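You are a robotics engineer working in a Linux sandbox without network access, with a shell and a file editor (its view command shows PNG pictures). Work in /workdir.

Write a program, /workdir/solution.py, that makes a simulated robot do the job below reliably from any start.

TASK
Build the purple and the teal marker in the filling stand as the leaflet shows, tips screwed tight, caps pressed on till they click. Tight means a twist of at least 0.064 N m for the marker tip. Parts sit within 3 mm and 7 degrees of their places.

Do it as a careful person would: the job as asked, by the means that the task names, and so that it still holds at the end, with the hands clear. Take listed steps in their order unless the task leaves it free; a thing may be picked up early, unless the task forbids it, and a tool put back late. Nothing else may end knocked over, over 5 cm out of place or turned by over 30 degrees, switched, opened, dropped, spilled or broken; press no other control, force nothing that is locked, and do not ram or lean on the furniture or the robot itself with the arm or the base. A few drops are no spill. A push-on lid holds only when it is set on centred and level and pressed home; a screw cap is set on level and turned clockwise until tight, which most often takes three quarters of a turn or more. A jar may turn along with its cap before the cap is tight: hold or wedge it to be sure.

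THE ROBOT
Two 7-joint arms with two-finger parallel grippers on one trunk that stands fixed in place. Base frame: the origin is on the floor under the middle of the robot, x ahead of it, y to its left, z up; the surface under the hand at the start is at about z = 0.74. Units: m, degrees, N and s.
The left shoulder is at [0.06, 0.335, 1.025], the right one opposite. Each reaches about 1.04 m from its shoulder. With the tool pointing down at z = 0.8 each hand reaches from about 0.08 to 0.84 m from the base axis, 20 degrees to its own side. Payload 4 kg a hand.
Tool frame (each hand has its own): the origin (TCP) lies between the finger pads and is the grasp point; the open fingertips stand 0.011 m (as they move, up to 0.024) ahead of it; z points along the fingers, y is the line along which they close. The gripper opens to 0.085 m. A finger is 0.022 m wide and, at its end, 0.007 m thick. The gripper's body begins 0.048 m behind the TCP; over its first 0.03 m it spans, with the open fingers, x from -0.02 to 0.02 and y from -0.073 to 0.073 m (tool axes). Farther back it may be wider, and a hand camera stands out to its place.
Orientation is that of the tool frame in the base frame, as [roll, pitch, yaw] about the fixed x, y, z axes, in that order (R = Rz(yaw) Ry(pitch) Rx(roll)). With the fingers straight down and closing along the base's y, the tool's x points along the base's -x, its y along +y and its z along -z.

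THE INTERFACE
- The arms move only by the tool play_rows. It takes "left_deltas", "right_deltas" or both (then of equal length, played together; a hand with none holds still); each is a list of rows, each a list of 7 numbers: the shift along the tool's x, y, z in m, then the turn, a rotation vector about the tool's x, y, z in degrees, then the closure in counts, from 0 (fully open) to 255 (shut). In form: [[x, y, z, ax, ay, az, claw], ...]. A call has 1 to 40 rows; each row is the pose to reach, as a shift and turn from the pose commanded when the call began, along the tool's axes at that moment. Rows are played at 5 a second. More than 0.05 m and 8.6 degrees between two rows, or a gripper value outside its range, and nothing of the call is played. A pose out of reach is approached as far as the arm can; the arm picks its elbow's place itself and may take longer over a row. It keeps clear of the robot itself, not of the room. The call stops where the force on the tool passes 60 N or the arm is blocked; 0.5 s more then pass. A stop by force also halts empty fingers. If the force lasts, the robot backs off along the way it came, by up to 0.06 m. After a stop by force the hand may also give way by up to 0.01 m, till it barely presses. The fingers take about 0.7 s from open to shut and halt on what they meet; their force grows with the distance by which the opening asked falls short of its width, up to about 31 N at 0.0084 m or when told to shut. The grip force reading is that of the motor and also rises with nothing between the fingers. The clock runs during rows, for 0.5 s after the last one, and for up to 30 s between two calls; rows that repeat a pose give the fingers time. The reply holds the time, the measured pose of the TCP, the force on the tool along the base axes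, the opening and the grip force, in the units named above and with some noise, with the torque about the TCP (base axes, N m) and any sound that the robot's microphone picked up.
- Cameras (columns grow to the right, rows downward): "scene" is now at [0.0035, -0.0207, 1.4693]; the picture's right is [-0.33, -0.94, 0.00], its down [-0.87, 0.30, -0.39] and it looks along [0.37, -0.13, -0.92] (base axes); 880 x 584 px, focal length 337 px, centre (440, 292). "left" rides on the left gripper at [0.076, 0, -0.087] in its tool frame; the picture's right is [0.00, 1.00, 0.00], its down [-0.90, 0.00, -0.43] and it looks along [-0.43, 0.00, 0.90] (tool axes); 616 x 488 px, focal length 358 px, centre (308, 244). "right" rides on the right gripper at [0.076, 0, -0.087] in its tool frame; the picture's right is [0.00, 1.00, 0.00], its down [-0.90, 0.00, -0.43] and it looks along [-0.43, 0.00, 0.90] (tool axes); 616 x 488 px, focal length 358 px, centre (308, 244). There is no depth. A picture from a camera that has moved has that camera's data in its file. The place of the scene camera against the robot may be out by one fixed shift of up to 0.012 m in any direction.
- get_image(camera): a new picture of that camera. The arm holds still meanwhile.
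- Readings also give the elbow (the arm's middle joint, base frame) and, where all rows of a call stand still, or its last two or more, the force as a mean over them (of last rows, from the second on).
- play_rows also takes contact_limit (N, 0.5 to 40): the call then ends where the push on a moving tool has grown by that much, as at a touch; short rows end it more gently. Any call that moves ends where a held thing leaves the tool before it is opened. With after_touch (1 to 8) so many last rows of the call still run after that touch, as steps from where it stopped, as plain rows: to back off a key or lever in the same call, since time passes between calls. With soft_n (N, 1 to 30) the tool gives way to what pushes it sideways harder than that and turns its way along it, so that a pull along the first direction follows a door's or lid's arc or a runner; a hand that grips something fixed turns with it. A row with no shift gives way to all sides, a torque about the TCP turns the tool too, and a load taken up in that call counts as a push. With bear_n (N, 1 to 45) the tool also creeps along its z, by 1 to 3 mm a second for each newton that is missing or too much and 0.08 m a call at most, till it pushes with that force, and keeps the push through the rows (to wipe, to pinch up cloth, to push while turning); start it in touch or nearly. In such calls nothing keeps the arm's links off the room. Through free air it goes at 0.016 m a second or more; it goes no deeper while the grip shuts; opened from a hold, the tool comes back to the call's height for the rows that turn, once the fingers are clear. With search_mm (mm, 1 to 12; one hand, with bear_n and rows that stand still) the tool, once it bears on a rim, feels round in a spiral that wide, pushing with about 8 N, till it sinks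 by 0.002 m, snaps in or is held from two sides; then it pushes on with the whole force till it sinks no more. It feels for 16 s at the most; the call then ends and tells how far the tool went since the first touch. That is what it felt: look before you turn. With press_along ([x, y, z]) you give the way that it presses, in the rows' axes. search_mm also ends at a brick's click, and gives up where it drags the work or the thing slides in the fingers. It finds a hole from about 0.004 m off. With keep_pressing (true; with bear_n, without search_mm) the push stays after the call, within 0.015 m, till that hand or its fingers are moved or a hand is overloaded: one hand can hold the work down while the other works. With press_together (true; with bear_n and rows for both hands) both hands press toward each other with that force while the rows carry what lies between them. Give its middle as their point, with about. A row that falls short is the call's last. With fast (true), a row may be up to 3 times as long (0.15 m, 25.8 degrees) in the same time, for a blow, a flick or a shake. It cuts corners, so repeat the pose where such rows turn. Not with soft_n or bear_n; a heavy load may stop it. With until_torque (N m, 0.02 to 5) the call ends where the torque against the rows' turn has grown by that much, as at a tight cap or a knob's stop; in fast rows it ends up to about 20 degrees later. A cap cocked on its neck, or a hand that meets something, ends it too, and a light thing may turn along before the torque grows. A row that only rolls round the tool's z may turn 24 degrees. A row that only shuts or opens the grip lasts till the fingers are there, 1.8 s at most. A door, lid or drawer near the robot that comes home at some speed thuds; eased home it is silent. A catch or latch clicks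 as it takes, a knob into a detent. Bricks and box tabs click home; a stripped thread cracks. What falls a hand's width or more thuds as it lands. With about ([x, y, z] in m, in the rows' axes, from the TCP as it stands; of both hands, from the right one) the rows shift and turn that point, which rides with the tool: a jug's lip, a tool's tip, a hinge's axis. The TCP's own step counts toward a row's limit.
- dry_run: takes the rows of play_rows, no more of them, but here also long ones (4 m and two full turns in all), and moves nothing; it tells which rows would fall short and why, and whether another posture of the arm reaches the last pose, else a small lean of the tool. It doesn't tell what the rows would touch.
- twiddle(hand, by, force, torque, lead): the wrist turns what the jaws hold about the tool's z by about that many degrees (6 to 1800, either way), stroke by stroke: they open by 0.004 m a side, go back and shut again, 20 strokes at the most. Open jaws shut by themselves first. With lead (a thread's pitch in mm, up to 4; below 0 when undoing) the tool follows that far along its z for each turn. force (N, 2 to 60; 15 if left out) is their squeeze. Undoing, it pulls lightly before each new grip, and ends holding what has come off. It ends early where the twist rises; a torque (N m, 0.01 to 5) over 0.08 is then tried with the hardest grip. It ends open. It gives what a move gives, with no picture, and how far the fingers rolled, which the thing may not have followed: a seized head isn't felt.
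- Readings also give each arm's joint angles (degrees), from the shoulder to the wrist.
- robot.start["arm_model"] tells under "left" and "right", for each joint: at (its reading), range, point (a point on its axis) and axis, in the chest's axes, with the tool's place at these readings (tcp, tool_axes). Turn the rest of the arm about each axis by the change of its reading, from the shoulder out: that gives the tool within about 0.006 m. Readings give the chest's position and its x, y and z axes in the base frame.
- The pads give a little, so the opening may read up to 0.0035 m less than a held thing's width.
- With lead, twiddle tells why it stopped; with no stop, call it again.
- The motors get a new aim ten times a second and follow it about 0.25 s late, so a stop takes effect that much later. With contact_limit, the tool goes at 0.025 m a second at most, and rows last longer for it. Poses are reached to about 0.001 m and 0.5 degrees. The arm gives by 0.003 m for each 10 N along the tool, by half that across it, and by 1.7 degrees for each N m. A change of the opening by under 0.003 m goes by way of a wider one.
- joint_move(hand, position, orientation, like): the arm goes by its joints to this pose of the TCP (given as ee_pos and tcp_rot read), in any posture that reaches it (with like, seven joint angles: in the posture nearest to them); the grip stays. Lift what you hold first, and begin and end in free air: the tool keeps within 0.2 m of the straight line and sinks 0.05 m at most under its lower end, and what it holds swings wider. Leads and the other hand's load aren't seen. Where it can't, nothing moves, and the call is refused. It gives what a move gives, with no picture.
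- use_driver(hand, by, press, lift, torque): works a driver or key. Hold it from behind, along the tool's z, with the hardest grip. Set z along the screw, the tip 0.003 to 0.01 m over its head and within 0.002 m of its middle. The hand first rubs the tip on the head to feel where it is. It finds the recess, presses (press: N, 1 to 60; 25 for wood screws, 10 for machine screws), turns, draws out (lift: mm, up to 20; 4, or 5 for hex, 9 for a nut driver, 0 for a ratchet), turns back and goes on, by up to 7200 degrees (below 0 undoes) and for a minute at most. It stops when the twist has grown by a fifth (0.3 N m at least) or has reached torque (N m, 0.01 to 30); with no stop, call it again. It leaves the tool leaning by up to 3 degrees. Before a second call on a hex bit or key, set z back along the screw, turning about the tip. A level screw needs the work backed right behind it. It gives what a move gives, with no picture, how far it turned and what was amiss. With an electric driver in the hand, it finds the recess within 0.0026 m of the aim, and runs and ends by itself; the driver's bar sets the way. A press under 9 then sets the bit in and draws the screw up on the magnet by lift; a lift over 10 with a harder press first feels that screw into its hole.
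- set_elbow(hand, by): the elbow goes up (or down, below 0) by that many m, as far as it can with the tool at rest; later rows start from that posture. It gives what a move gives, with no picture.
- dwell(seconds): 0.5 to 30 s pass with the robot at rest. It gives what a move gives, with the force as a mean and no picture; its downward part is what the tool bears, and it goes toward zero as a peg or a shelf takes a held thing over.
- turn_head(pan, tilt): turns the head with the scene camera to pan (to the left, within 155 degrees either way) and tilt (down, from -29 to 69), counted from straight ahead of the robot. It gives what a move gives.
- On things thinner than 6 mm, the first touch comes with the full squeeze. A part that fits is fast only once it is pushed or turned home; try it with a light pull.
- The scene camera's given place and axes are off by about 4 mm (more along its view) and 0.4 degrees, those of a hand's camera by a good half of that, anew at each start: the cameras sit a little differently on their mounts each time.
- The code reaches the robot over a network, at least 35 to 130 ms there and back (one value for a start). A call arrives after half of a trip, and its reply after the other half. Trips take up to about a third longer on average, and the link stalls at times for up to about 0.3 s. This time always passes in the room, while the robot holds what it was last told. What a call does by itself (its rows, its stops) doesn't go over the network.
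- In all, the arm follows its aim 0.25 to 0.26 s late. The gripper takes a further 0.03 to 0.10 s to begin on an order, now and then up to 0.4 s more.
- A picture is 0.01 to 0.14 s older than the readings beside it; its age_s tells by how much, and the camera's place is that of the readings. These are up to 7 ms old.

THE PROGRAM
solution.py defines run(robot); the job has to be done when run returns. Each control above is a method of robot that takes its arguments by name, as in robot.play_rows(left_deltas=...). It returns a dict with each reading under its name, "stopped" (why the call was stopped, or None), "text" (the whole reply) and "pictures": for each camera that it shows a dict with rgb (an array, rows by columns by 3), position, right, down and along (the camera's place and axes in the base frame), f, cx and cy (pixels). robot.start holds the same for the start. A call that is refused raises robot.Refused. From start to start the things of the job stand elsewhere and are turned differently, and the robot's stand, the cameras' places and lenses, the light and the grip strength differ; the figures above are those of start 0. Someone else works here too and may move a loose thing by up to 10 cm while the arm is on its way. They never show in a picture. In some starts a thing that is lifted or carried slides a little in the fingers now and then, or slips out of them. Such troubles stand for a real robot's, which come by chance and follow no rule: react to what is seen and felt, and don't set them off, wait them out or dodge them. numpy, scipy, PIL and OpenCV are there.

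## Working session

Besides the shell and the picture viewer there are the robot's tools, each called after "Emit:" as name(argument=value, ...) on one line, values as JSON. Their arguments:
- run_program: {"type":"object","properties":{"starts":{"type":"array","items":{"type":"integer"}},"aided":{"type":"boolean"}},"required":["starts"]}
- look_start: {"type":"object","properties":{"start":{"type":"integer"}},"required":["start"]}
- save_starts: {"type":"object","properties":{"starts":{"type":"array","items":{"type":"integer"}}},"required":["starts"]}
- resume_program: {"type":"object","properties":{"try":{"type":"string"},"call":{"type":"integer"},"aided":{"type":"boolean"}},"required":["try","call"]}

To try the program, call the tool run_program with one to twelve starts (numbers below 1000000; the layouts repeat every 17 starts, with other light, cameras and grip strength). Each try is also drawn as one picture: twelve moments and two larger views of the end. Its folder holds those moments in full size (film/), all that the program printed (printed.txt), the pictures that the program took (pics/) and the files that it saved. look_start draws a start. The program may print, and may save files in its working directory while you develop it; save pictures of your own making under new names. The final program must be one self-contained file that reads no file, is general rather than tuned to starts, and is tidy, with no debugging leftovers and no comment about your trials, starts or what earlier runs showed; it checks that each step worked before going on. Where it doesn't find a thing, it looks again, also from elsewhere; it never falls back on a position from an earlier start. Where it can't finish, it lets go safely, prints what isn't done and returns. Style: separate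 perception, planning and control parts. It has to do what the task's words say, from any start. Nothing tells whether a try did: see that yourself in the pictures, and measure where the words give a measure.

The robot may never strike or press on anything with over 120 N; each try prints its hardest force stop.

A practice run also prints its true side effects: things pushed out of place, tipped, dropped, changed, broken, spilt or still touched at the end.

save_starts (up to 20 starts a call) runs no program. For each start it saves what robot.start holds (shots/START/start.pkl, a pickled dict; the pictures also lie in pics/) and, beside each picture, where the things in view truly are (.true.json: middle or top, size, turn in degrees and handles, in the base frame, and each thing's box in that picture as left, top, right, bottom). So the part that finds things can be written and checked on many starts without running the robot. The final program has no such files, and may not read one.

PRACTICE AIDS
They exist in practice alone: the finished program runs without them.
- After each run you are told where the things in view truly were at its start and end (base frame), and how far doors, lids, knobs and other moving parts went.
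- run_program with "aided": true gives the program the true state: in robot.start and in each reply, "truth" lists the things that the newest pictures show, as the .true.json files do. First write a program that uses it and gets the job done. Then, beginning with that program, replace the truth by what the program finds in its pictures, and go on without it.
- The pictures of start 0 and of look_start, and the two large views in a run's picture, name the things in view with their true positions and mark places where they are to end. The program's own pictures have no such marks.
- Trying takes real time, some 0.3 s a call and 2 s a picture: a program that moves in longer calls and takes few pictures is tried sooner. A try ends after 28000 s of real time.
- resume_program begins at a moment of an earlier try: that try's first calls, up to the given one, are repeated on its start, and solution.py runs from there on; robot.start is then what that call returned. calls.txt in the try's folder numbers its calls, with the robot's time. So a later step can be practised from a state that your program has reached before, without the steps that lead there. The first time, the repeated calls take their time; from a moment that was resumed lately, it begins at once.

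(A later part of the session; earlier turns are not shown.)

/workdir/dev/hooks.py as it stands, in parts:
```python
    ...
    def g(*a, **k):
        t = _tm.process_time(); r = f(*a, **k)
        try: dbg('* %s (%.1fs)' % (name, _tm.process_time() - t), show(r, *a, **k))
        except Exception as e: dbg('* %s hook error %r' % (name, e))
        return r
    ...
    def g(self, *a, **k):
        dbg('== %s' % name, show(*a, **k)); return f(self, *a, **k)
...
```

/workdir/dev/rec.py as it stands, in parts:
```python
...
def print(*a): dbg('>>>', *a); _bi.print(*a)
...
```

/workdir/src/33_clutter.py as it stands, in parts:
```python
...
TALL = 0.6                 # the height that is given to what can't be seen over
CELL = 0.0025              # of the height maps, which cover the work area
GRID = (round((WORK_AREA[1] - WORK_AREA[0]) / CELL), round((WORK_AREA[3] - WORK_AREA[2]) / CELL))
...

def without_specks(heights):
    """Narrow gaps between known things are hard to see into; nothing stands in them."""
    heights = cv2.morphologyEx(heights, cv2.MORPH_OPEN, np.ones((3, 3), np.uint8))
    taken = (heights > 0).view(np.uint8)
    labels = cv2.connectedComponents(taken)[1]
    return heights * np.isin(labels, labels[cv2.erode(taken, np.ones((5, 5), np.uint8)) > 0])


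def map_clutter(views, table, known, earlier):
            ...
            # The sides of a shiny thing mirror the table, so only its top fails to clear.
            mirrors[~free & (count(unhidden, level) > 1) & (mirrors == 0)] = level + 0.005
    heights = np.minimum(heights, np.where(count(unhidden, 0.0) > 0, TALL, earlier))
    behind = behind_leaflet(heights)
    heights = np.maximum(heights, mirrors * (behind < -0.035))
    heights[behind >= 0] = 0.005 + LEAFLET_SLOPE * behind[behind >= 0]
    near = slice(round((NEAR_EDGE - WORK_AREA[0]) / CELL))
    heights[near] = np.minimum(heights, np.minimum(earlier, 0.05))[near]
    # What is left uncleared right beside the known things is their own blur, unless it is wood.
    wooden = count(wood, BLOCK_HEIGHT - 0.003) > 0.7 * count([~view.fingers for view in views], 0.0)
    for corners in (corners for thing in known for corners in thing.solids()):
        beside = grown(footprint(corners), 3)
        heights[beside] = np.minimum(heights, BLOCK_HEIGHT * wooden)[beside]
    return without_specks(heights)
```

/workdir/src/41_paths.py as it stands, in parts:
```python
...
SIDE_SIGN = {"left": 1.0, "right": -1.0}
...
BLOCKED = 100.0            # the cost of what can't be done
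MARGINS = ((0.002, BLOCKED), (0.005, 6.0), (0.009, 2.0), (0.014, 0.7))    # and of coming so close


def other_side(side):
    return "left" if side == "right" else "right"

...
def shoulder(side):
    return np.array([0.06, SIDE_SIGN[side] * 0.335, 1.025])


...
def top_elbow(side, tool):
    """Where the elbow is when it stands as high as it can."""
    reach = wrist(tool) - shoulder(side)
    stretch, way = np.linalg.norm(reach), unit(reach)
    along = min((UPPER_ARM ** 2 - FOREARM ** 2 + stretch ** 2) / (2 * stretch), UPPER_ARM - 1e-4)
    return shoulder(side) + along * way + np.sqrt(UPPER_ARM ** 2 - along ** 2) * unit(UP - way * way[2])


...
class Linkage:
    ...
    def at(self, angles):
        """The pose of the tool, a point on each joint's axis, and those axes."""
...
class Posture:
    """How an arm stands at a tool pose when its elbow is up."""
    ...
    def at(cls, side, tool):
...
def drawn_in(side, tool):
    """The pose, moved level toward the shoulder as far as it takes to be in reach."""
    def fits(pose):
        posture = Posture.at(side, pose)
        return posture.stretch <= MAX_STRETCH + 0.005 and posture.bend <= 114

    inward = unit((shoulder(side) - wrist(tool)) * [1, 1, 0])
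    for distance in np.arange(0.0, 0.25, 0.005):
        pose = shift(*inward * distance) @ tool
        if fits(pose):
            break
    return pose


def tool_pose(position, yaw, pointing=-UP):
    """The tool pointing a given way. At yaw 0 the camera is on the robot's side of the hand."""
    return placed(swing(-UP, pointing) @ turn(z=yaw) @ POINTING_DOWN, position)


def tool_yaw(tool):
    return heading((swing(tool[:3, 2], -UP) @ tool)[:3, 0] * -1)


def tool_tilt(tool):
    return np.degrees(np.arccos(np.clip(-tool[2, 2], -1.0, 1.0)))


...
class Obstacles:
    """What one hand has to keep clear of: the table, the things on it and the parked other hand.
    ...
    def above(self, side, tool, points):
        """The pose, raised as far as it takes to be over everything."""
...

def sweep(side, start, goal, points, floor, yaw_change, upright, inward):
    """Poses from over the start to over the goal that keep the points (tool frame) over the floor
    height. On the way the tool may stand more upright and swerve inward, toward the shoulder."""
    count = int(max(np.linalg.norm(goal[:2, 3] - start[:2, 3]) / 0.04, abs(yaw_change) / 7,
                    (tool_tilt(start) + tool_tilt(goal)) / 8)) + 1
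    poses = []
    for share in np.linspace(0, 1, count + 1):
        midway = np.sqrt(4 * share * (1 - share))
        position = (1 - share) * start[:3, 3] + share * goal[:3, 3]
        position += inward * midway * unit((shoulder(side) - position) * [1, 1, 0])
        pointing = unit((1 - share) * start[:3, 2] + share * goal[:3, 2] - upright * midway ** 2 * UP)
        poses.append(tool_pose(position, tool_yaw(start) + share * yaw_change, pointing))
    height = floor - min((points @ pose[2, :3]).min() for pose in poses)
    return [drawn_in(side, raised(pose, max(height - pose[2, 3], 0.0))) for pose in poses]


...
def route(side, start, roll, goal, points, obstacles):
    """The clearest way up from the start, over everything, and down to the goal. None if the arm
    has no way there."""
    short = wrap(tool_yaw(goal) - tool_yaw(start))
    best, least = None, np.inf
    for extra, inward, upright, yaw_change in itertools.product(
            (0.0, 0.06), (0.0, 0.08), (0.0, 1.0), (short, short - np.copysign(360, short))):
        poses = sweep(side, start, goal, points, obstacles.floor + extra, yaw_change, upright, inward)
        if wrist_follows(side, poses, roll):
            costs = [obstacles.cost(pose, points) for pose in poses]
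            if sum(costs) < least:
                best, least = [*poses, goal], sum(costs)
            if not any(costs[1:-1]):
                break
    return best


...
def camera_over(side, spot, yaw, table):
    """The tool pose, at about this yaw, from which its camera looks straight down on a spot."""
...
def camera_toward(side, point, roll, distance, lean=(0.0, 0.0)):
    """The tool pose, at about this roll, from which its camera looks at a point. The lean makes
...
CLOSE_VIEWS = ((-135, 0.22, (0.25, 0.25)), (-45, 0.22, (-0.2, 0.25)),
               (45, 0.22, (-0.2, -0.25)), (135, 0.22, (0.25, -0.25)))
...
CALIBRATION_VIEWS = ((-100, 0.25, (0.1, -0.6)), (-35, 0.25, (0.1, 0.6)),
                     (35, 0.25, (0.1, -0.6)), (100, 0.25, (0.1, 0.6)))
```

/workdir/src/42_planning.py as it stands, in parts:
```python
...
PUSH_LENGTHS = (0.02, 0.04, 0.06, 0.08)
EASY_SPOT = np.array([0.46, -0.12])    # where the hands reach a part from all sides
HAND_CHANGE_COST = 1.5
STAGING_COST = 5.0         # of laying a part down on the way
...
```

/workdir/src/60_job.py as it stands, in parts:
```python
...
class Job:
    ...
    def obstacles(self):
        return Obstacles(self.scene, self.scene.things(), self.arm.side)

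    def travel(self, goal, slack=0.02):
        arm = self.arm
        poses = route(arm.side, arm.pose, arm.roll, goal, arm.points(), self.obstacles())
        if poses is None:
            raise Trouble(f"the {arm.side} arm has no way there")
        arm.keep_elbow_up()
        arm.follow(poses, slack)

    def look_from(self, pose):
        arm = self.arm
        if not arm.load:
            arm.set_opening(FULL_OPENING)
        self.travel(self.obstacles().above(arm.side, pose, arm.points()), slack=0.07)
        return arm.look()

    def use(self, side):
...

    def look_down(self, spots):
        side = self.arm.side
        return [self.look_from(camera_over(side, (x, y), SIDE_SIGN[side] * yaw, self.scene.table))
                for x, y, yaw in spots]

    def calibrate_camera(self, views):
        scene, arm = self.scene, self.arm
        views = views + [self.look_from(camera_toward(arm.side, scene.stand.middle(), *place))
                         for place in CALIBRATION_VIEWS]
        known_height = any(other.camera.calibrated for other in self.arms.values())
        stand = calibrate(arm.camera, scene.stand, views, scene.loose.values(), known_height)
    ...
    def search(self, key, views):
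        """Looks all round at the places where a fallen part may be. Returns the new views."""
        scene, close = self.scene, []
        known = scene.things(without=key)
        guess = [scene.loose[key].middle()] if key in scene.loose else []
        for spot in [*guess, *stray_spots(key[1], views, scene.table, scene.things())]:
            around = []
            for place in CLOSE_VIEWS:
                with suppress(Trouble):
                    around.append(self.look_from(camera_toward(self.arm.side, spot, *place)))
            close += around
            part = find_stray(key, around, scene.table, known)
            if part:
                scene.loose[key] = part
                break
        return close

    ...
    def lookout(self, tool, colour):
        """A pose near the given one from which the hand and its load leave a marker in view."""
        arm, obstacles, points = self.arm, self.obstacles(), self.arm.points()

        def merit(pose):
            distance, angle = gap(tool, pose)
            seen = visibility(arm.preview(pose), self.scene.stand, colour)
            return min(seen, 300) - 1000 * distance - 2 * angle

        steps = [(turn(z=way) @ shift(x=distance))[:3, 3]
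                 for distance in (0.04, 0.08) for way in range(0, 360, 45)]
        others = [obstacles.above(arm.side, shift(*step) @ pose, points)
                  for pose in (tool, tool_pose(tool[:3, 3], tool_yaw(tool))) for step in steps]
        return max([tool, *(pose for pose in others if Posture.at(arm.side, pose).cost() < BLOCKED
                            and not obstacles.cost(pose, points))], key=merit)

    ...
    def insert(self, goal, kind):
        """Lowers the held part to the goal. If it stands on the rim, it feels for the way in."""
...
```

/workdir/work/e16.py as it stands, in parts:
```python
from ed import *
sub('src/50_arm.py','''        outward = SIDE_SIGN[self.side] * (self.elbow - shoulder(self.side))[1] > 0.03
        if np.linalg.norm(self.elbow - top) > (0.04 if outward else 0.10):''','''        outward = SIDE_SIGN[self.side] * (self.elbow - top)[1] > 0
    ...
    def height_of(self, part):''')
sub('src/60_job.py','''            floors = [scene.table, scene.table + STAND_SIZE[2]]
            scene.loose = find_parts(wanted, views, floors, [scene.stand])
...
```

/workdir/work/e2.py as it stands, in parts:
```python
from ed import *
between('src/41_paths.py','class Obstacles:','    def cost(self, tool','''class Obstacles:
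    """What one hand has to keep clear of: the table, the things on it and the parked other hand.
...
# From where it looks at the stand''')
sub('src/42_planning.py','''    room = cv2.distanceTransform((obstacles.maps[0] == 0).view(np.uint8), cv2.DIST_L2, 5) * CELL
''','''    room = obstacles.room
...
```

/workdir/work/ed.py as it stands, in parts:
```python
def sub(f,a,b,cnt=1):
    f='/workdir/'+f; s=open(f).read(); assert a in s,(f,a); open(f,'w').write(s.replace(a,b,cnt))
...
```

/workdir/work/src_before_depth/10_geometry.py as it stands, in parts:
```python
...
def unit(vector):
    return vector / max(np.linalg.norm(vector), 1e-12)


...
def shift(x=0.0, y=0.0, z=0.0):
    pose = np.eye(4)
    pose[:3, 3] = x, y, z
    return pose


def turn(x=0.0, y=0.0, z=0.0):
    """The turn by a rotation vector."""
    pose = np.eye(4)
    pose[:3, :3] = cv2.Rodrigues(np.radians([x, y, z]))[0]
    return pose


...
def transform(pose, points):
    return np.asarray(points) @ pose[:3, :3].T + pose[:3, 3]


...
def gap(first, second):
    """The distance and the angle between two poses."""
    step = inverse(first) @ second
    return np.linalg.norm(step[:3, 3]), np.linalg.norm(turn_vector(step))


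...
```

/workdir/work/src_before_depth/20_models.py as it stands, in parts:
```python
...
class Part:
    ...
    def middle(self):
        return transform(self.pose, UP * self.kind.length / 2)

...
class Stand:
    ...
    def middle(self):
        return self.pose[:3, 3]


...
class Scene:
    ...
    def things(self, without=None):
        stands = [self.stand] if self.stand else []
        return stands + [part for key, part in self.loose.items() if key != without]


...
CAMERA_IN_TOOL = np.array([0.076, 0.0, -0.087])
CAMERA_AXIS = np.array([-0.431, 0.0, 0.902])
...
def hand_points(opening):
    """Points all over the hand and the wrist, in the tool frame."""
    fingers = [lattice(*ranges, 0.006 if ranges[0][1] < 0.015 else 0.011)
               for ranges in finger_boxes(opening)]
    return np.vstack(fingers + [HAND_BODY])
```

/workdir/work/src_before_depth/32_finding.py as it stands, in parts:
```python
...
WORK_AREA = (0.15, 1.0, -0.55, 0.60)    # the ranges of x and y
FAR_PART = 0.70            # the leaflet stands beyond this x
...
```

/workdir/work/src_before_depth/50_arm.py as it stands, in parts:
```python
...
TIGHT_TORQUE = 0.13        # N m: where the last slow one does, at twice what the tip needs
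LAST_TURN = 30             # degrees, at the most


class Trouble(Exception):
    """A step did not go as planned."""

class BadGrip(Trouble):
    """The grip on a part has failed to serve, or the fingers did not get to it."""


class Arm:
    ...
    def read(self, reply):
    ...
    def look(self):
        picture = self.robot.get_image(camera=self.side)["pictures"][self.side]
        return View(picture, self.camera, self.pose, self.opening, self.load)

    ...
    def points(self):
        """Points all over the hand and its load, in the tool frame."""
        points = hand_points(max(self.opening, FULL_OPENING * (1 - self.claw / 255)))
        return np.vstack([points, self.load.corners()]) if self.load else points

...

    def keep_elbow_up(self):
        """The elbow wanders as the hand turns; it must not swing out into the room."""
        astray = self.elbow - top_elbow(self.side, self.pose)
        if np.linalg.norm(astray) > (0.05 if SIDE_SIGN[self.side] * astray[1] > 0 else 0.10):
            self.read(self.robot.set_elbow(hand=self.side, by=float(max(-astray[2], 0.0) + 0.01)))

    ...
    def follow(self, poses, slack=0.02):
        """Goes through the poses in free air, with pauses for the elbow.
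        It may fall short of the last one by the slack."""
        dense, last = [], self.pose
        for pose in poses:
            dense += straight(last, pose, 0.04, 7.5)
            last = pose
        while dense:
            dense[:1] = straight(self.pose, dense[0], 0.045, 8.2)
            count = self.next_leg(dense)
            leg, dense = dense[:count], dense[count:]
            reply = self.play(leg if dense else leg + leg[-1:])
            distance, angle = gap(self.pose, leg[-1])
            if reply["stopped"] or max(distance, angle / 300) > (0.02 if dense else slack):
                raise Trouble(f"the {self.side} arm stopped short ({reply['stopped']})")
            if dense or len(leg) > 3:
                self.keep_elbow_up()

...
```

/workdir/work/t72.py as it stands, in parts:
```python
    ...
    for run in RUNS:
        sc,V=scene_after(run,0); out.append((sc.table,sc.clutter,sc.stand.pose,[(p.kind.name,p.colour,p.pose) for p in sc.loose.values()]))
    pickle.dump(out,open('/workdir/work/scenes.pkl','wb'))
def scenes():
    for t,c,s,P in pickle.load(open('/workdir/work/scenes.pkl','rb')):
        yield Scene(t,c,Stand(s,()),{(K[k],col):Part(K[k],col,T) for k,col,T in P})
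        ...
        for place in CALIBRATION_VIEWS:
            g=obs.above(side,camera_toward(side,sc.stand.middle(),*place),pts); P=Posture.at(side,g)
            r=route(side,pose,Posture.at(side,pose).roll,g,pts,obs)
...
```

View /workdir/work/a.png

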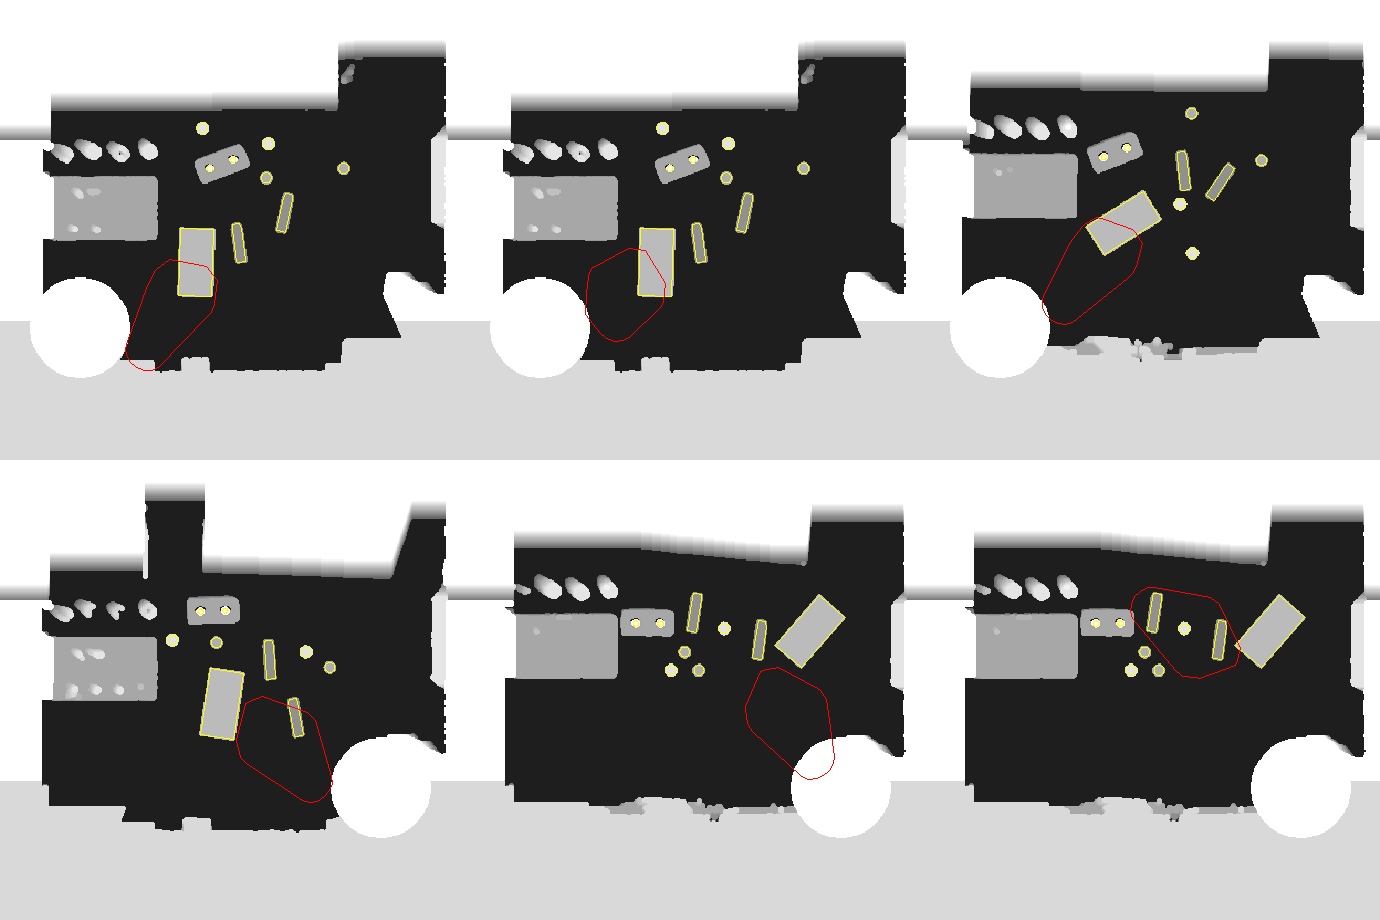

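```bash
cd /workdir && rm -rf work/src_ctx8 && cp -r src work/src_ctx8 && cat work/ed.py && python - <<'EOF'
import sys; sys.path.insert(0,'work')
from ed import *
sub('src/33_clutter.py','''CELL = 0.0025 ''','''SILL_DEPTH = 0.045         # how far a window sill juts out of the wall on the right
SILL_END = 0.50            # up to this x
CELL = 0.0025 ''')
sub('src/33_clutter.py','''def without_specks(''','''def under_sill(heights):
    """The index of the cells under the window sill and behind it."""
    end, far = (round((x - WORK_AREA[0]) / CELL) for x in (SILL_END, FAR_PART))
    wall = np.median(np.argmax(heights[end:far] < TALL, axis=1))
    return slice(end), slice(round(wall + SILL_DEPTH / CELL))


def without_specks(''')
sub('src/33_clutter.py','''    # What is left uncleared''','''    heights[under_sill(heights)] = TALL
    # What is left uncleared''')

sub('src/41_paths.py','''and of coming so close
''','''and of coming so close
EASY_SPOT = np.array([0.46, -0.12])    # where the hands reach a part from all sides
SIDESTEPS = [turn(z=way) @ shift(x=distance) @ turn(z=-way)
             for distance in (0.04, 0.08) for way in range(0, 360, 45)]
''')
sub('src/42_planning.py','''EASY_SPOT = np.array([0.46, -0.12])    # where the hands reach a part from all sides
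''','')
sub('src/41_paths.py','''                break
        return pose


def straight(''','''                break
        return pose

    def near(self, side, tool, points):
        """The pose over everything, moved aside where raising it is not enough."""
        def cost(pose):
            return self.cost(pose, points) + Posture.at(side, pose).cost() + 30 * gap(tool, pose)[0]

        pose = self.above(side, tool, points)
        if not self.cost(pose, points):
            return pose
        return min([pose, *(self.above(side, step @ tool, points) for step in SIDESTEPS)], key=cost)


def straight(''')
sub('src/41_paths.py','''def sweep(side, start, goal, points, floor, yaw_change, upright, inward):
    """Poses from over the start to over the goal that keep the points (tool frame) over the floor
    height. On the way the tool may stand more upright and swerve inward, toward the shoulder."""''',
'''def sweep(side, start, goal, points, floor, yaw_change, upright, swerve):
    """Poses from over the start to over the goal that keep the points (tool frame) over the floor
    height. On the way the tool may stand more upright and swerve toward a spot."""''')
sub('src/41_paths.py','''        position += inward * midway * unit((shoulder(side) - position) * [1, 1, 0])
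''','''        if swerve is not None:
            position[:2] += SWERVE * midway * unit(swerve - position[:2])
''')
sub('src/41_paths.py','''    for extra, inward, upright, yaw_change in itertools.product(
            (0.0, 0.06), (0.0, 0.08), (0.0, 1.0), (short, short - np.copysign(360, short))):
        poses = sweep(side, start, goal, points, obstacles.floor + extra, yaw_change, upright, inward)
''','''    for extra, swerve, upright, yaw_change in itertools.product(
            (0.0, 0.06), (None, shoulder(side)[:2], EASY_SPOT), (0.0, 1.0),
            (short, short - np.copysign(360, short))):
        poses = sweep(side, start, goal, points, obstacles.floor + extra, yaw_change, upright, swerve)
''')
sub('src/41_paths.py','''SIDESTEPS = [''','''SWERVE = 0.08
SIDESTEPS = [''')

sub('src/50_arm.py','''class BadGrip(''','''class NoWay(Trouble):
    """An arm did not get to where it was to go."""


class BadGrip(''')
sub('src/50_arm.py','''raise Trouble(f"the {self.side} arm stopped short''','''raise NoWay(f"the {self.side} arm stopped short''')
sub('src/50_arm.py','''LAST_TURN = 30             # degrees, at the most
''','''LAST_TURN = 30             # degrees, at the most
FREE_AIR = 0.98            # from this z on, the hand is well over everything
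''')
sub('src/50_arm.py','''        astray = self.elbow - top_elbow(self.side, self.pose)
''','''        self.unwind()
        astray = self.elbow - top_elbow(self.side, self.pose)
''')
sub('src/50_arm.py','''    def keep_elbow_up(self):''','''    def unwind(self):
        """Where the upper arm stands upright, the joints at its ends can wind up against each other."""
        swivel, lean, twist, *others = self.joints.tolist()
        if lean < 5 and abs(twist) > 60 and self.pose[2, 3] > FREE_AIR:
            orientation = Rotation.from_matrix(self.pose[:3, :3]).as_euler("xyz", degrees=True)
            with suppress(self.robot.Refused):
                self.read(self.robot.joint_move(
                    hand=self.side, position=self.pose[:3, 3].tolist(), orientation=orientation.tolist(),
                    like=[swivel - twist, float(lean * np.cos(np.radians(twist))), 0.0, *others]))

    def keep_elbow_up(self):''')

sub('src/60_job.py','''raise Trouble(f"the {arm.side} arm has no way there")''','''raise NoWay(f"the {arm.side} arm has no way there")''')
sub('src/60_job.py','''self.obstacles().above(arm.side, pose, arm.points()), slack=0.07)
        return arm.look()
''','''self.obstacles().near(arm.side, pose, arm.points()), slack=0.07)
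        return arm.look()
''')
sub('src/60_job.py','''    def look_down(self, spots):
        side = self.arm.side
        return [self.look_from(camera_over(side, (x, y), SIDE_SIGN[side] * yaw, self.scene.table))
                for x, y, yaw in spots]

    def calibrate_camera(self, views):
        scene, arm = self.scene, self.arm
        views = views + [self.look_from(camera_toward(arm.side, scene.stand.middle(), *place))
                         for place in CALIBRATION_VIEWS]
''','''    def views_from(self, poses):
        """A view from each of the poses that the arm gets to."""
        views = []
        for pose in poses:
            with suppress(NoWay):
                views.append(self.look_from(pose))
        return views

    def look_down(self, spots):
        side = self.arm.side
        return self.views_from(camera_over(side, (x, y), SIDE_SIGN[side] * yaw, self.scene.table)
                               for x, y, yaw in spots)

    def look_around(self, point, places):
        return self.views_from(camera_toward(self.arm.side, point, *place) for place in places)

    def calibrate_camera(self, views):
        scene, arm = self.scene, self.arm
        views = views + self.look_around(scene.stand.middle(), CALIBRATION_VIEWS)
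''')
sub('src/60_job.py','''            around = []
            for place in CLOSE_VIEWS:
                with suppress(Trouble):
                    around.append(self.look_from(camera_toward(self.arm.side, spot, *place)))
''','''            around = self.look_around(spot, CLOSE_VIEWS)
''')
sub('src/60_job.py','''        steps = [(turn(z=way) @ shift(x=distance))[:3, 3]
                 for distance in (0.04, 0.08) for way in range(0, 360, 45)]
        others = [obstacles.above(arm.side, shift(*step) @ pose, points)
                  for pose in (tool, tool_pose(tool[:3, 3], tool_yaw(tool))) for step in steps]
''','''        others = [obstacles.above(arm.side, step @ pose, points)
                  for pose in (tool, tool_pose(tool[:3, 3], tool_yaw(tool))) for step in SIDESTEPS]
''')
EOF
cat src/32_finding.py; sed -n 1,110p src/31_fitting.py
```

```text
def sub(f,a,b,cnt=1):
    f='/workdir/'+f; s=open(f).read(); assert a in s,(f,a); open(f,'w').write(s.replace(a,b,cnt))
def between(f,a,b,new):
    f='/workdir/'+f; s=open(f).read(); i=s.index(a); j=s.index(b,i) if b else len(s); open(f,'w').write(s[:i]+new+s[j:])


# ======================================================================================
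# Perception: finding the things
# ======================================================================================

WORK_AREA = (0.15, 1.0, -0.55, 0.60)    # the ranges of x and y
FAR_PART = 0.70            # the leaflet stands beyond this x
STAND_LIMIT = 0.77         # and what looks like the stand beyond this x is its drawing there
BORE_CONTRAST = 0.17       # a cap's open end shows more than this between rim and middle


def within(area, point):
    return area[0] < point[0] < area[1] and area[2] < point[1] < area[3]


def blobs(view, colour, ignored=False):
    """The patches of a colour: middle, area, and direction of the long axis, in pixels."""
    mask = (view.colours[colour] & ~(view.fingers | ignored)).astype(np.uint8)
    count, labels, stats, middles = cv2.connectedComponentsWithStats(mask)
    for label in range(1, count):
        left, top, width, height, area = stats[label]
        if area >= 40:
            spots = np.argwhere(labels[top:top + height, left:left + width] == label)[:, ::-1]
            yield middles[label], area, np.linalg.eigh(np.cov(spots.T))[1][:, 1]


def find_stand(views, table, built):
    """The stand with what is built in it, by its two patches. None if it is not seen."""
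    top = table + STAND_SIZE[2]
    guesses = []
    for view in views:
        spots = [[view.at_height(middle, top) for middle, _, _ in blobs(view, colour)]
                 for colour in COLOURS]
        for purple, teal in itertools.product(*spots):
            if abs(np.linalg.norm(teal - purple) - 0.08) < 0.012 and teal[0] + purple[0] < 2 * STAND_LIMIT:
                pose = shift(*(purple + teal) / 2) @ turn(z=heading(teal - purple))
                guesses.append(Stand(pose @ shift(y=-PATCHES["teal"][:, 1].mean()), built))

    def score(stand):
        return min(agreement(stand, colour, views) for colour in COLOURS)

    fitted = [refine(stand, views, (), ON_THE_LEVEL).thing
              for stand in sorted(guesses, key=score, reverse=True)[:3]]
    best = max(fitted, key=score, default=None)
    return best if best and score(best) > 0.5 else None


def lying_part(kind, colour, floor, direction):
    return Part(kind, colour, shift(z=floor + kind.width / 2) @ turn(z=direction) @ turn(y=90))


def resting_parts(kind, colour, floor, direction):
    """The ways in which a part can rest on a level surface; lying, it points along a heading."""
    if kind is CARTRIDGE:
        yield Part(kind, colour, shift(z=floor + BLOCK_FLOOR), (BLOCK_HEIGHT - BLOCK_FLOOR, 1.0))
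    else:
        yield Part(kind, colour, shift(z=floor))
    for way in (direction, direction + 180):
        yield lying_part(kind, colour, floor, way)


def guess_parts(view, kind, colour, table, others):
    """Parts on the table that would explain a patch of colour in one view."""
    for middle, area, axis in blobs(view, colour):
        spot = view.at_height(middle, table + kind.width / 2)
        direction = heading(view.at_height(middle + axis, spot[2]) - spot)
        if not within(WORK_AREA, spot):
            continue
        for part in resting_parts(kind, colour, table, direction):
            height = part.body()[2]
            part = part.at(shift(*view.at_height(middle, height) - part.body()) @ part.pose)
            overlap = Overlap(view, part, colour, others)
            if overlap.seen and 0.5 * overlap.area < area < 1.7 * overlap.area:
                error = view.at_height(middle, height) - view.at_height(overlap.centroid, height)
                yield part.at(shift(*error) @ part.pose)


def likeliest(guesses, views, others, count=4):
    """The few guesses that agree best with the views. The first of the others is the stand."""
    distinct = []
    for part in guesses:
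        if not others[0].encloses(part.axis()) and not any(
                np.linalg.norm(part.pose[:3, 3] - other.pose[:3, 3]) < 0.003
                and part.pose[:3, 2] @ other.pose[:3, 2] > 0.99 for other in distinct):
            distinct.append(part)
    return sorted(distinct, key=lambda part: -agreement(part, part.colour, views, others))[:count]


def fits_on_table(key, views, table, others, **options):
    guesses = [part for view in views for part in guess_parts(view, *key, table, others)]
    return [refine_resting(part, views, others, **options) for part in likeliest(guesses, views, others)]


def upside_down(cap, views):
    """A cap's outline is alike either way round; its open end shows a rim round a bore."""
    evidence = 0.0
    for view, (height, sign) in itertools.product(views, ((0.0, -1), (CAP.length, 1))):
        facing = sign * cap.pose[:3, 2] @ unit(view.pose[:3, 3] - transform(cap.pose, UP * height))
        pixels = view.project(transform(cap.pose, lathe((0.0072, height), (0.0097, height))))
        bore, rim = view.sample(pixels.reshape(2, -1, 2))
        if (facing > 0.35 and view.shows(pixels).all()
                and np.mean(colour_score(rim, cap.colour) > COLOUR_THRESHOLD) > 0.6):
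            contrast = np.abs(np.log((bore.sum(1) + 30) / (rim.sum(1) + 30))).mean()
            evidence += sign * facing * (contrast - BORE_CONTRAST)
    return evidence > 0


def find_parts(wanted, views, stand):
    """Finds as many of the wanted (kind, colour) as it can on the table."""
    table = stand.pose[2, 3] - STAND_SIZE[2]
    candidates = [fit for key in wanted for fit in fits_on_table(key, views, table, [stand], reaches=(6, 3))]

    def score(part):
        rivals = [other for other in found.values() if other.key != part.key]
        known = [stand, *rivals]
        on_sheet = part.middle()[0] > FAR_PART and max(
            Overlap(view, part, part.colour, known).on_table for view in views) < 0.15
        taken = any(np.linalg.norm(part.middle() - other.middle()) < 0.015 for other in rivals)
        return 0.0 if on_sheet or taken else agreement(part, part.colour, views, known)

    def judged(fit, merit):
        part = fit.thing
        fallen = part.kind is not BARREL and part.lying() or part.kind is CAP and upside_down(part, views)
        return replace(part, doubtful=bool(fallen or merit < 0.7 or not fit.good()))

    # The clearest part is settled first; a second round judges each in the light of all others.
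    found = {}
    for _ in range(2):
        remaining = candidates
        while remaining:
            merit, best = max(((score(fit.thing), fit) for fit in remaining), key=lambda pair: pair[0])
            found.pop(best.thing.key, None)
            if merit > 0.6:
                found[best.thing.key] = judged(best, merit)
            remaining = [fit for fit in remaining if fit.thing.key != best.thing.key]
    return found


def stray_spots(colour, views, table, known, count=2):
    """Where the patches of a colour that no known thing explains come from, the likeliest first."""
    sightings = [(view, middle) for view in views
                 for middle, _, _ in blobs(view, colour, ignored=covered(view, known, 3))
                 if within((WORK_AREA[0], STAND_LIMIT, *WORK_AREA[2:]), view.at_height(middle, table + 0.02))]
    spots = np.array([view.at_height(middle, table + height)
                      for view, middle in sightings for height in np.arange(0.006, 0.085, 0.004)])
    votes = sum(np.exp(-np.sum((view.project(spots) - middle) ** 2, 1) / 100) for view, middle in sightings)
    for _ in range(count):
        if np.any(votes):
            best = spots[np.argmax(votes)]
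            votes[np.linalg.norm(spots - best, axis=1) < 0.05] = 0.0
            yield best


def find_stray(key, views, table, known):
    """A part in any pose: it may have come to rest on or against another thing. None if it is not seen."""
    def tumbled(spot, slope):
        for way, lift in itertools.product(range(0, 360, 20), (0.0, 0.007)):
            part = Part(*key, turn(z=way) @ turn(y=slope))
            yield part.at(shift(*spot + lift * UP - part.body()) @ part.pose)

    def fitted(part):
        spread = (0.005, 0.005, 0.005, 8.0, 8.0, 8.0 * (kind is BARREL))
        return refine(part, views, known, spread, frame=placed(part.pose, part.middle()), **rounds)

    def merit(fit):
        if known[0].encloses(fit.thing.axis()) or fit.thing.corners()[:, 2].min() < table - 0.003:
            return 0.0
        return agreement(fit.thing, colour, views, known) + fit.share() / 2 + 0.05 * (fit in on_table)

    (kind, colour), rounds = key, dict(reaches=(12, 6, 3), sharp=(3, 2))
    on_table = fits_on_table(key, views, table, known, **rounds)
    anyhow = [fitted(part) for spot in stray_spots(colour, views, table, known)
              for slope in (0, 30, 60, 75, 90, 105, 120, 150, 180)
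              for part in likeliest(tumbled(spot, slope), views, known, count=1 + (slope == 90))]
    best = max(on_table + anyhow, key=merit, default=None)
    if not best or merit(best) < 1.0:
        return None
    if kind is CAP and upside_down(best.thing, views):
        return best.thing.at(best.thing.pose @ shift(z=CAP.length) @ turn(y=180))
    return best.thing


# ======================================================================================
# Perception: fitting the models to pictures
# ======================================================================================

class Silhouette:
    """A convex piece of a thing as one view shows it."""

    def __init__(self, view, thing, piece):
        pixels = view.project(piece.corners)
        order = cv2.convexHull(pixels.astype(np.float32), returnPoints=False)[:, 0]
        self.thing, self.colour, self.shade = thing, piece.colour, piece.shade
        self.coloured = piece.shade == COLOURED
        self.corners, self.polygon, self.buried = piece.corners[order], pixels[order], piece.buried
        self.distance = view.distance(piece.corners.mean(0))

    def near(self, low, high):
        return np.all(self.polygon.max(0) > low) and np.all(self.polygon.min(0) < high)

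    def outline(self, spacing=2.5):
        """Points along the outline, and the outward directions there in the picture."""
        sides = np.roll(self.polygon, -1, 0) - self.polygon
        lengths = np.linalg.norm(sides, axis=1) + 1e-9
        ends = np.cumsum(lengths)
        marks = np.arange(spacing / 2, ends[-1], max(spacing, ends[-1] / 150))
        side = np.searchsorted(ends, marks)
        share = (1 - (ends[side] - marks) / lengths[side])[:, None]
        points = (1 - share) * self.corners[side] + share * np.roll(self.corners, -1, 0)[side]
        return points, np.c_[sides[side, 1], -sides[side, 0]] / lengths[side, None]


def silhouettes(view, things):
    """The pieces of the things, from far to near."""
    pieces = [Silhouette(view, thing, piece) for thing in things for piece in thing.pieces()]
    return sorted(pieces, key=lambda piece: -piece.distance)


def covered(view, things, margin):
    """The pixels that the things take up, and those near them."""
    mask = np.zeros(view.rgb.shape[:2], np.uint8)
    for piece in silhouettes(view, things):
        fill(mask, piece.polygon, 1)
    return grown(mask, margin)


def find_edges(view, pixels, normals, colour, reach):
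    """Looks along each normal for the place where the colour ends, to a fraction of a pixel.
    Returns the distances to those places and whether each one was found."""
    offsets = np.arange(-reach - 3, reach + 3.01, 0.5)
    profiles = view.sample(pixels[:, None] + offsets[None, :, None] * normals[:, None])
    score = np.clip(colour_score(profiles, colour), 0, 0.6)
    drop = (score[:, :-12] + score[:, 2:-10] + score[:, 4:-8]
            - score[:, 8:-4] - score[:, 10:-2] - score[:, 12:])
    best = np.argmax(drop - 0.3 * np.abs(offsets[6:-6]) / reach, 1)
    row = np.arange(len(pixels))
    window = profiles[row[:, None], best[:, None] + np.arange(13)]
    inner, outer = window[:, :3].mean(1), window[:, -3:].mean(1)
    found = ((colour_score(inner, colour) > COLOUR_THRESHOLD + 0.03)
             & (colour_score(outer, colour) < COLOUR_THRESHOLD - 0.03) & (drop[row, best] > 0.55))
    contrast = inner - outer
    cover = (np.einsum("nkc,nc->nk", window - outer[:, None], contrast)
             / (np.sum(contrast ** 2, 1)[:, None] + 1e-6))
    return offsets[best + 6] + (np.clip(cover[:, 2:11], -0.1, 1.1).sum(1) - 4.5) / 2, found


def find_contours(view, pixels, normals, reach):
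    """Like find_edges, but for the sharpest change of any kind: a glancing view of a glossy part
    shows reflections in place of its colour."""
    offsets = np.arange(-reach - 1, reach + 1.01, 0.5)
    along = np.array([-1.0, 0.0, 1.0])[:, None, None, None] * (normals[:, ::-1] * [1, -1])[:, None]
    profiles = np.log(40 + np.mean([
        view.sample(pixels[:, None] + offsets[None, :, None] * normals[:, None] + step)
        for step in along], 0))
    change = np.linalg.norm(profiles[:, 3:] - profiles[:, :-3], axis=-1)
    middles = offsets[:-3] + 0.75
    best = 1 + np.argmax((change * (1 - 0.4 * np.abs(middles) / reach))[:, 1:-1], 1)
    before, peak, after = change[np.arange(len(pixels))[:, None], best[:, None] + (-1, 0, 1)].T
    fraction = np.clip((after - before) / np.maximum(4 * peak - 2 * (before + after), 1e-6), -1, 1)
    return middles[best] + fraction / 2, (peak > 0.1) & (peak >= np.maximum(before, after) - 0.01)


def outlines(view, things, others, sharp):
    """For each piece of the things: the points of its outline that the view can show, and the
    directions there that lead out of the colour. Plain pieces count only against a colour,
    unless any sharp edge will do."""
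    pieces = silhouettes(view, [*things, *others])
    for piece in pieces:
        if piece.thing not in things or not piece.near(0, view.size):
            continue
        points, normals = piece.outline()
        pixels = view.project(points)
        clear = view.contains(pixels, 5) if view.holds(piece.thing) else view.shows(pixels, 5)
        clear &= points[:, 2] > piece.buried + 0.001
        on_colour = np.zeros(len(points), bool)
        for other in pieces:
            if other is piece or not other.near(pixels.min(0) - 3, pixels.max(0) + 3):
                continue
            outside = outside_by(other.polygon, pixels + 1.5 * normals)
            same = other.coloured and other.colour == piece.colour
            if same and not piece.coloured and other.distance > piece.distance:
                on_colour |= outside < -1.5
            elif other.distance < piece.distance or (same and not sharp):
                clear &= outside > 1.5
        if not piece.coloured:
            clear, normals = clear & (on_colour | sharp), -normals
        if clear.any():
            yield piece, points[clear], normals[clear]
```

```bash
cd /workdir && sed -i 's/g=obs.above(side,camera_toward/g0=camera_toward(side,sc.stand.middle(),*place); g=obs.near(side,camera_toward/; s/sc,V=scene_after(run,0); out/sc,V=scene_after(run,0); sc.clutter=map_clutter(V,sc.table,sc.things(),TALL); out/; s/%s c%.1f o%.0f'"'"'%(/%s d%.0f c%.1f o%.0f'"'"'%(/; s/else '"'"'NONE'"'"',P.cost()/else '"'"'NONE'"'"',1e3*gap(g0,g)[0],P.cost()/' work/t72.py && rm work/scenes.pkl && time python work/t72.py
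cat > work/t74.py <<'EOF'
import sys,time; sys.path.insert(0,'/workdir/work')
from t72 import *
pts=hand_points(0.085); sc=next(scenes()); side='right'; obs=Obstacles(sc,sc.things(),side)
def real_hit(pose):
    P=transform(pose,pts)
    return ((P[:,1]<-0.487)|((P[:,1]<-0.453)&(P[:,0]<0.47)&(P[:,2]>0.92)&(P[:,2]<0.965))).any()
for y in (-0.33,-0.37,-0.41,-0.45):
  for x in (0.26,0.35,0.45,0.55,0.68):
    pose=camera_over(side,(0.42,0.08),-180,sc.table); row=[]; t=time.time()
    spot=np.array([x,y,0.75])
    for place in CLOSE_VIEWS:
        g0=camera_toward(side,spot,*place); g=obs.near(side,g0,pts)
        r=route(side,pose,Posture.at(side,pose).roll,g,pts,obs)
        cam=transform(g,CAMERA_IN_TOOL); off=np.degrees(np.arccos(unit(spot-cam)@(g[:3,:3]@CAMERA_AXIS)))
        row.append('%s d%3.0f off%2.0f o%3.0f hit%d'%('ok  ' if r else 'NONE',1e3*gap(g0,g)[0],off,obs.cost(g,pts),sum(map(real_hit,r or []))))
        if r: pose=g
    print(x,y,*row,'%.1fs'%(time.time()-t),sep=' | ')
EOF
python work/t74.py
```

```text
0 | left | [427.9  77.1] | ok d0 c0.9 o0 | ok d0 c0.3 o0 | ok d0 c0.0 o0 | ok d0 c1.0 o0
0 | right | [427.9  77.1] | ok d40 c1.2 o0 | ok d0 c0.0 o0 | ok d40 c0.1 o0 | ok d0 c0.7 o0
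1 | left | [455.7 106.3] | ok d0 c0.9 o0 | ok d0 c0.0 o0 | ok d40 c0.0 o0 | ok d0 c0.9 o0
1 | right | [455.7 106.3] | ok d0 c0.4 o0 | ok d0 c0.0 o0 | ok d40 c0.0 o0 | ok d0 c0.7 o0
2 | left | [504.   39.9] | ok d0 c0.8 o0 | ok d0 c0.4 o0 | ok d0 c0.0 o0 | ok d0 c0.8 o0
2 | right | [504.   39.9] | ok d40 c0.6 o0 | ok d0 c0.0 o0 | ok d40 c0.2 o0 | ok d0 c0.7 o0
3 | left | [516.3  60.4] | ok d0 c0.8 o0 | ok d0 c0.0 o0 | ok d0 c0.0 o0 | ok d0 c0.8 o0
3 | right | [516.3  60.4] | ok d40 c0.8 o0 | ok d0 c0.0 o0 | ok d40 c0.4 o0 | ok d0 c0.6 o0
4 | left | [510.1  56.8] | ok d0 c0.8 o0 | ok d0 c0.1 o0 | ok d0 c0.0 o0 | ok d0 c0.8 o0
4 | right | [510.1  56.8] | ok d40 c0.8 o0 | ok d0 c0.0 o0 | ok d40 c0.3 o0 | ok d0 c0.6 o0
5 | left | [529.9  50.6] | ok d0 c0.7 o0 | ok d0 c0.0 o0 | ok d0 c0.0 o0 | ok d0 c0.7 o0
5 | right | [529.9  50.6] | ok d40 c0.6 o0 | ok d0 c0.0 o0 | ok d40 c0.2 o0 | ok d0 c0.6 o0
6 | left | [511.   49.6] | ok d0 c0.8 o0 | ok d0 c0.2 o0 | ok d0 c0.0 o0 | ok d0 c0.8 o0
6 | right | [511.   49.6] | ok d40 c0.7 o0 | ok d0 c0.0 o0 | ok d40 c0.2 o0 | ok d0 c0.7 o0
7 | left | [566.9  68.3] | ok d0 c0.7 o0 | ok d0 c0.0 o0 | ok d0 c0.0 o0 | ok d0 c0.7 o0
7 | right | [566.9  68.3] | ok d40 c0.5 o0 | ok d0 c0.5 o0 | ok d0 c0.0 o0 | ok d0 c0.5 o0
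8 | left | [469.4  19. ] | ok d0 c0.8 o0 | ok d40 c0.1 o0 | ok d0 c0.0 o0 | ok d0 c0.9 o0
8 | right | [469.4  19. ] | ok d0 c1.1 o0 | ok d0 c0.0 o0 | ok d2 c0.7 o0 | ok d0 c0.8 o0
9 | left | [439.6  88.9] | ok d0 c0.9 o0 | ok d0 c0.2 o0 | ok d0 c0.0 o0 | ok d0 c0.9 o0
9 | right | [439.6  88.9] | ok d0 c0.4 o0 | ok d0 c0.0 o0 | ok d40 c0.2 o0 | ok d0 c0.7 o0
10 | left | [492.4  49.8] | ok d0 c0.8 o0 | ok d0 c0.3 o0 | ok d0 c0.0 o0 | ok d0 c0.8 o0
10 | right | [492.4  49.8] | ok d40 c0.8 o0 | ok d0 c0.0 o0 | ok d40 c0.3 o0 | ok d0 c0.7 o0
11 | left | [500.5  57.9] | ok d0 c0.8 o0 | ok d0 c0.1 o0 | ok d0 c0.0 o0 | ok d0 c0.8 o0
11 | right | [500.5  57.9] | ok d40 c0.9 o0 | ok d0 c0.0 o0 | ok d40 c0.3 o0 | ok d0 c0.7 o0
12 | left | [505.8  92.9] | ok d0 c0.8 o0 | ok d0 c0.0 o0 | ok d40 c0.0 o0 | ok d0 c0.8 o0
12 | right | [505.8  92.9] | ok d0 c1.4 o0 | ok d0 c0.0 o0 | ok d0 c0.5 o0 | ok d0 c0.6 o0
13 | left | [ 633.3 -270.7] | ok d0 c1.2 o0 | ok d147 c100.0 o2{'stretch': 0.72, 'twist': 31.44, 'bend': 95.08, 'roll': -27.63, 'room': 0.18, 'flare': -0.3, 'lead': 0.67} | ok d0 c100.0 o0{'stretch': 0.72, 'twist': -31.04, 'bend': 90.89, 'roll': 17.65, 'room': 0.42, 'flare': -0.2, 'lead': 0.71} | ok d0 c1.2 o0
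13 | right | [ 633.3 -270.7] | ok d0 c0.7 o0 | ok d0 c0.0 o0 | ok d0 c0.0 o0 | ok d0 c1.1 o0
14 | left | [487.2  47.8] | ok d0 c0.8 o0 | ok d0 c0.3 o0 | ok d0 c0.0 o0 | ok d0 c0.8 o0
14 | right | [487.2  47.8] | ok d40 c0.8 o0 | ok d0 c0.0 o0 | ok d40 c0.4 o0 | ok d0 c0.7 o0
15 | left | [435.5  52. ] | ok d0 c0.9 o0 | ok d0 c0.4 o0 | ok d0 c0.0 o0 | ok d0 c1.0 o0
15 | right | [435.5  52. ] | ok d40 c1.0 o0 | ok d0 c0.0 o0 | ok d0 c0.3 o0 | ok d0 c0.8 o0
16 | left | [526.7  60.1] | ok d0 c0.8 o0 | ok d0 c0.0 o0 | ok d0 c0.0 o0 | ok d0 c0.8 o0
16 | right | [526.7  60.1] | ok d40 c0.7 o0 | ok d0 c0.0 o0 | ok d40 c0.3 o0 | ok d0 c0.6 o0
0.26 | -0.33 | NONE d 82 off22 o  0 hit0 | ok   d137 off13 o100 hit0 | ok   d 44 off 4 o  0 hit0 | ok   d 39 off 7 o  0 hit0 | 0.7s
0.35 | -0.33 | ok   d147 off16 o  1 hit0 | ok   d 82 off21 o  0 hit0 | ok   d 44 off 6 o  0 hit0 | ok   d 38 off 7 o  0 hit0 | 0.3s
0.45 | -0.33 | ok   d 80 off21 o  0 hit0 | ok   d 17 off 3 o  0 hit0 | ok   d 19 off 4 o  0 hit0 | ok   d 44 off10 o  0 hit0 | 0.2s
0.55 | -0.33 | ok   d 45 off12 o  0 hit0 | ok   d 17 off 3 o  0 hit0 | ok   d 19 off 4 o  0 hit0 | ok   d 19 off 4 o  0 hit0 | 0.1s
0.68 | -0.33 | ok   d 20 off 3 o  0 hit0 | ok   d  5 off 2 o  0 hit0 | ok   d 21 off 3 o  0 hit0 | ok   d 19 off 4 o  0 hit0 | 0.1s
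0.26 | -0.37 | NONE d139 off17 o100 hit0 | ok   d142 off18 o100 hit0 | ok   d 82 off14 o  0 hit0 | ok   d 39 off 7 o  0 hit0 | 0.6s
0.35 | -0.37 | ok   d130 off16 o100 hit0 | ok   d142 off18 o100 hit0 | ok   d 82 off 9 o  0 hit0 | ok   d 38 off 7 o  0 hit0 | 0.6s
0.45 | -0.37 | ok   d147 off23 o  1 hit0 | ok   d 43 off11 o  0 hit0 | ok   d 19 off 4 o  0 hit0 | ok   d 82 off19 o  0 hit0 | 0.2s
0.55 | -0.37 | ok   d 83 off22 o  0 hit0 | ok   d 43 off10 o  0 hit0 | ok   d 19 off 4 o  0 hit0 | ok   d 19 off 4 o  0 hit0 | 0.1s
0.68 | -0.37 | ok   d 45 off12 o  0 hit0 | ok   d 40 off11 o  0 hit0 | ok   d 21 off 3 o  0 hit0 | ok   d 19 off 4 o  0 hit0 | 0.1s
0.26 | -0.41 | NONE d139 off17 o100 hit0 | ok   d145 off17 o100 hit0 | ok   d139 off17 o100 hit0 | ok   d 56 off 2 o  0 hit0 | 0.9s
0.35 | -0.41 | NONE d139 off17 o100 hit0 | ok   d145 off17 o100 hit0 | ok   d 82 off 9 o  0 hit0 | ok   d 55 off 4 o  0 hit0 | 0.7s
0.45 | -0.41 | ok   d128 off 8 o100 hit0 | ok   d 82 off21 o  0 hit0 | ok   d 19 off 4 o  0 hit0 | ok   d 82 off18 o  0 hit0 | 0.5s
0.55 | -0.41 | ok   d146 off18 o100 hit0 | ok   d 44 off11 o  0 hit0 | ok   d 19 off 4 o  0 hit0 | ok   d 19 off 4 o  0 hit0 | 0.4s
0.68 | -0.41 | ok   d 45 off11 o  0 hit0 | ok   d 40 off11 o  0 hit0 | ok   d 21 off 3 o  0 hit0 | ok   d 19 off 4 o  0 hit0 | 0.1s
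0.26 | -0.45 | NONE d139 off17 o100 hit0 | NONE d139 off17 o100 hit0 | ok   d145 off16 o100 hit0 | ok   d 89 off12 o  0 hit0 | 0.7s
0.35 | -0.45 | NONE d139 off17 o100 hit0 | ok   d149 off16 o100 hit2 | ok   d160 off 7 o  6 hit1 | ok   d 89 off 5 o  0 hit0 | 0.7s
0.45 | -0.45 | ok   d134 off12 o100 hit0 | ok   d 83 off21 o  0 hit0 | ok   d 82 off10 o  0 hit0 | ok   d161 off19 o  2 hit0 | 0.6s
0.55 | -0.45 | ok   d 80 off21 o  0 hit0 | ok   d 83 off20 o  0 hit0 | ok   d 44 off 4 o  0 hit0 | ok   d 44 off 9 o  0 hit0 | 0.1s
0.68 | -0.45 | ok   d148 off19 o  2 hit0 | ok   d 42 off10 o  0 hit0 | ok   d 21 off 3 o  0 hit0 | ok   d 19 off 4 o  0 hit0 | 0.2s
real	1m44.229s
user	1m34.453s
sys	0m9.355s
```

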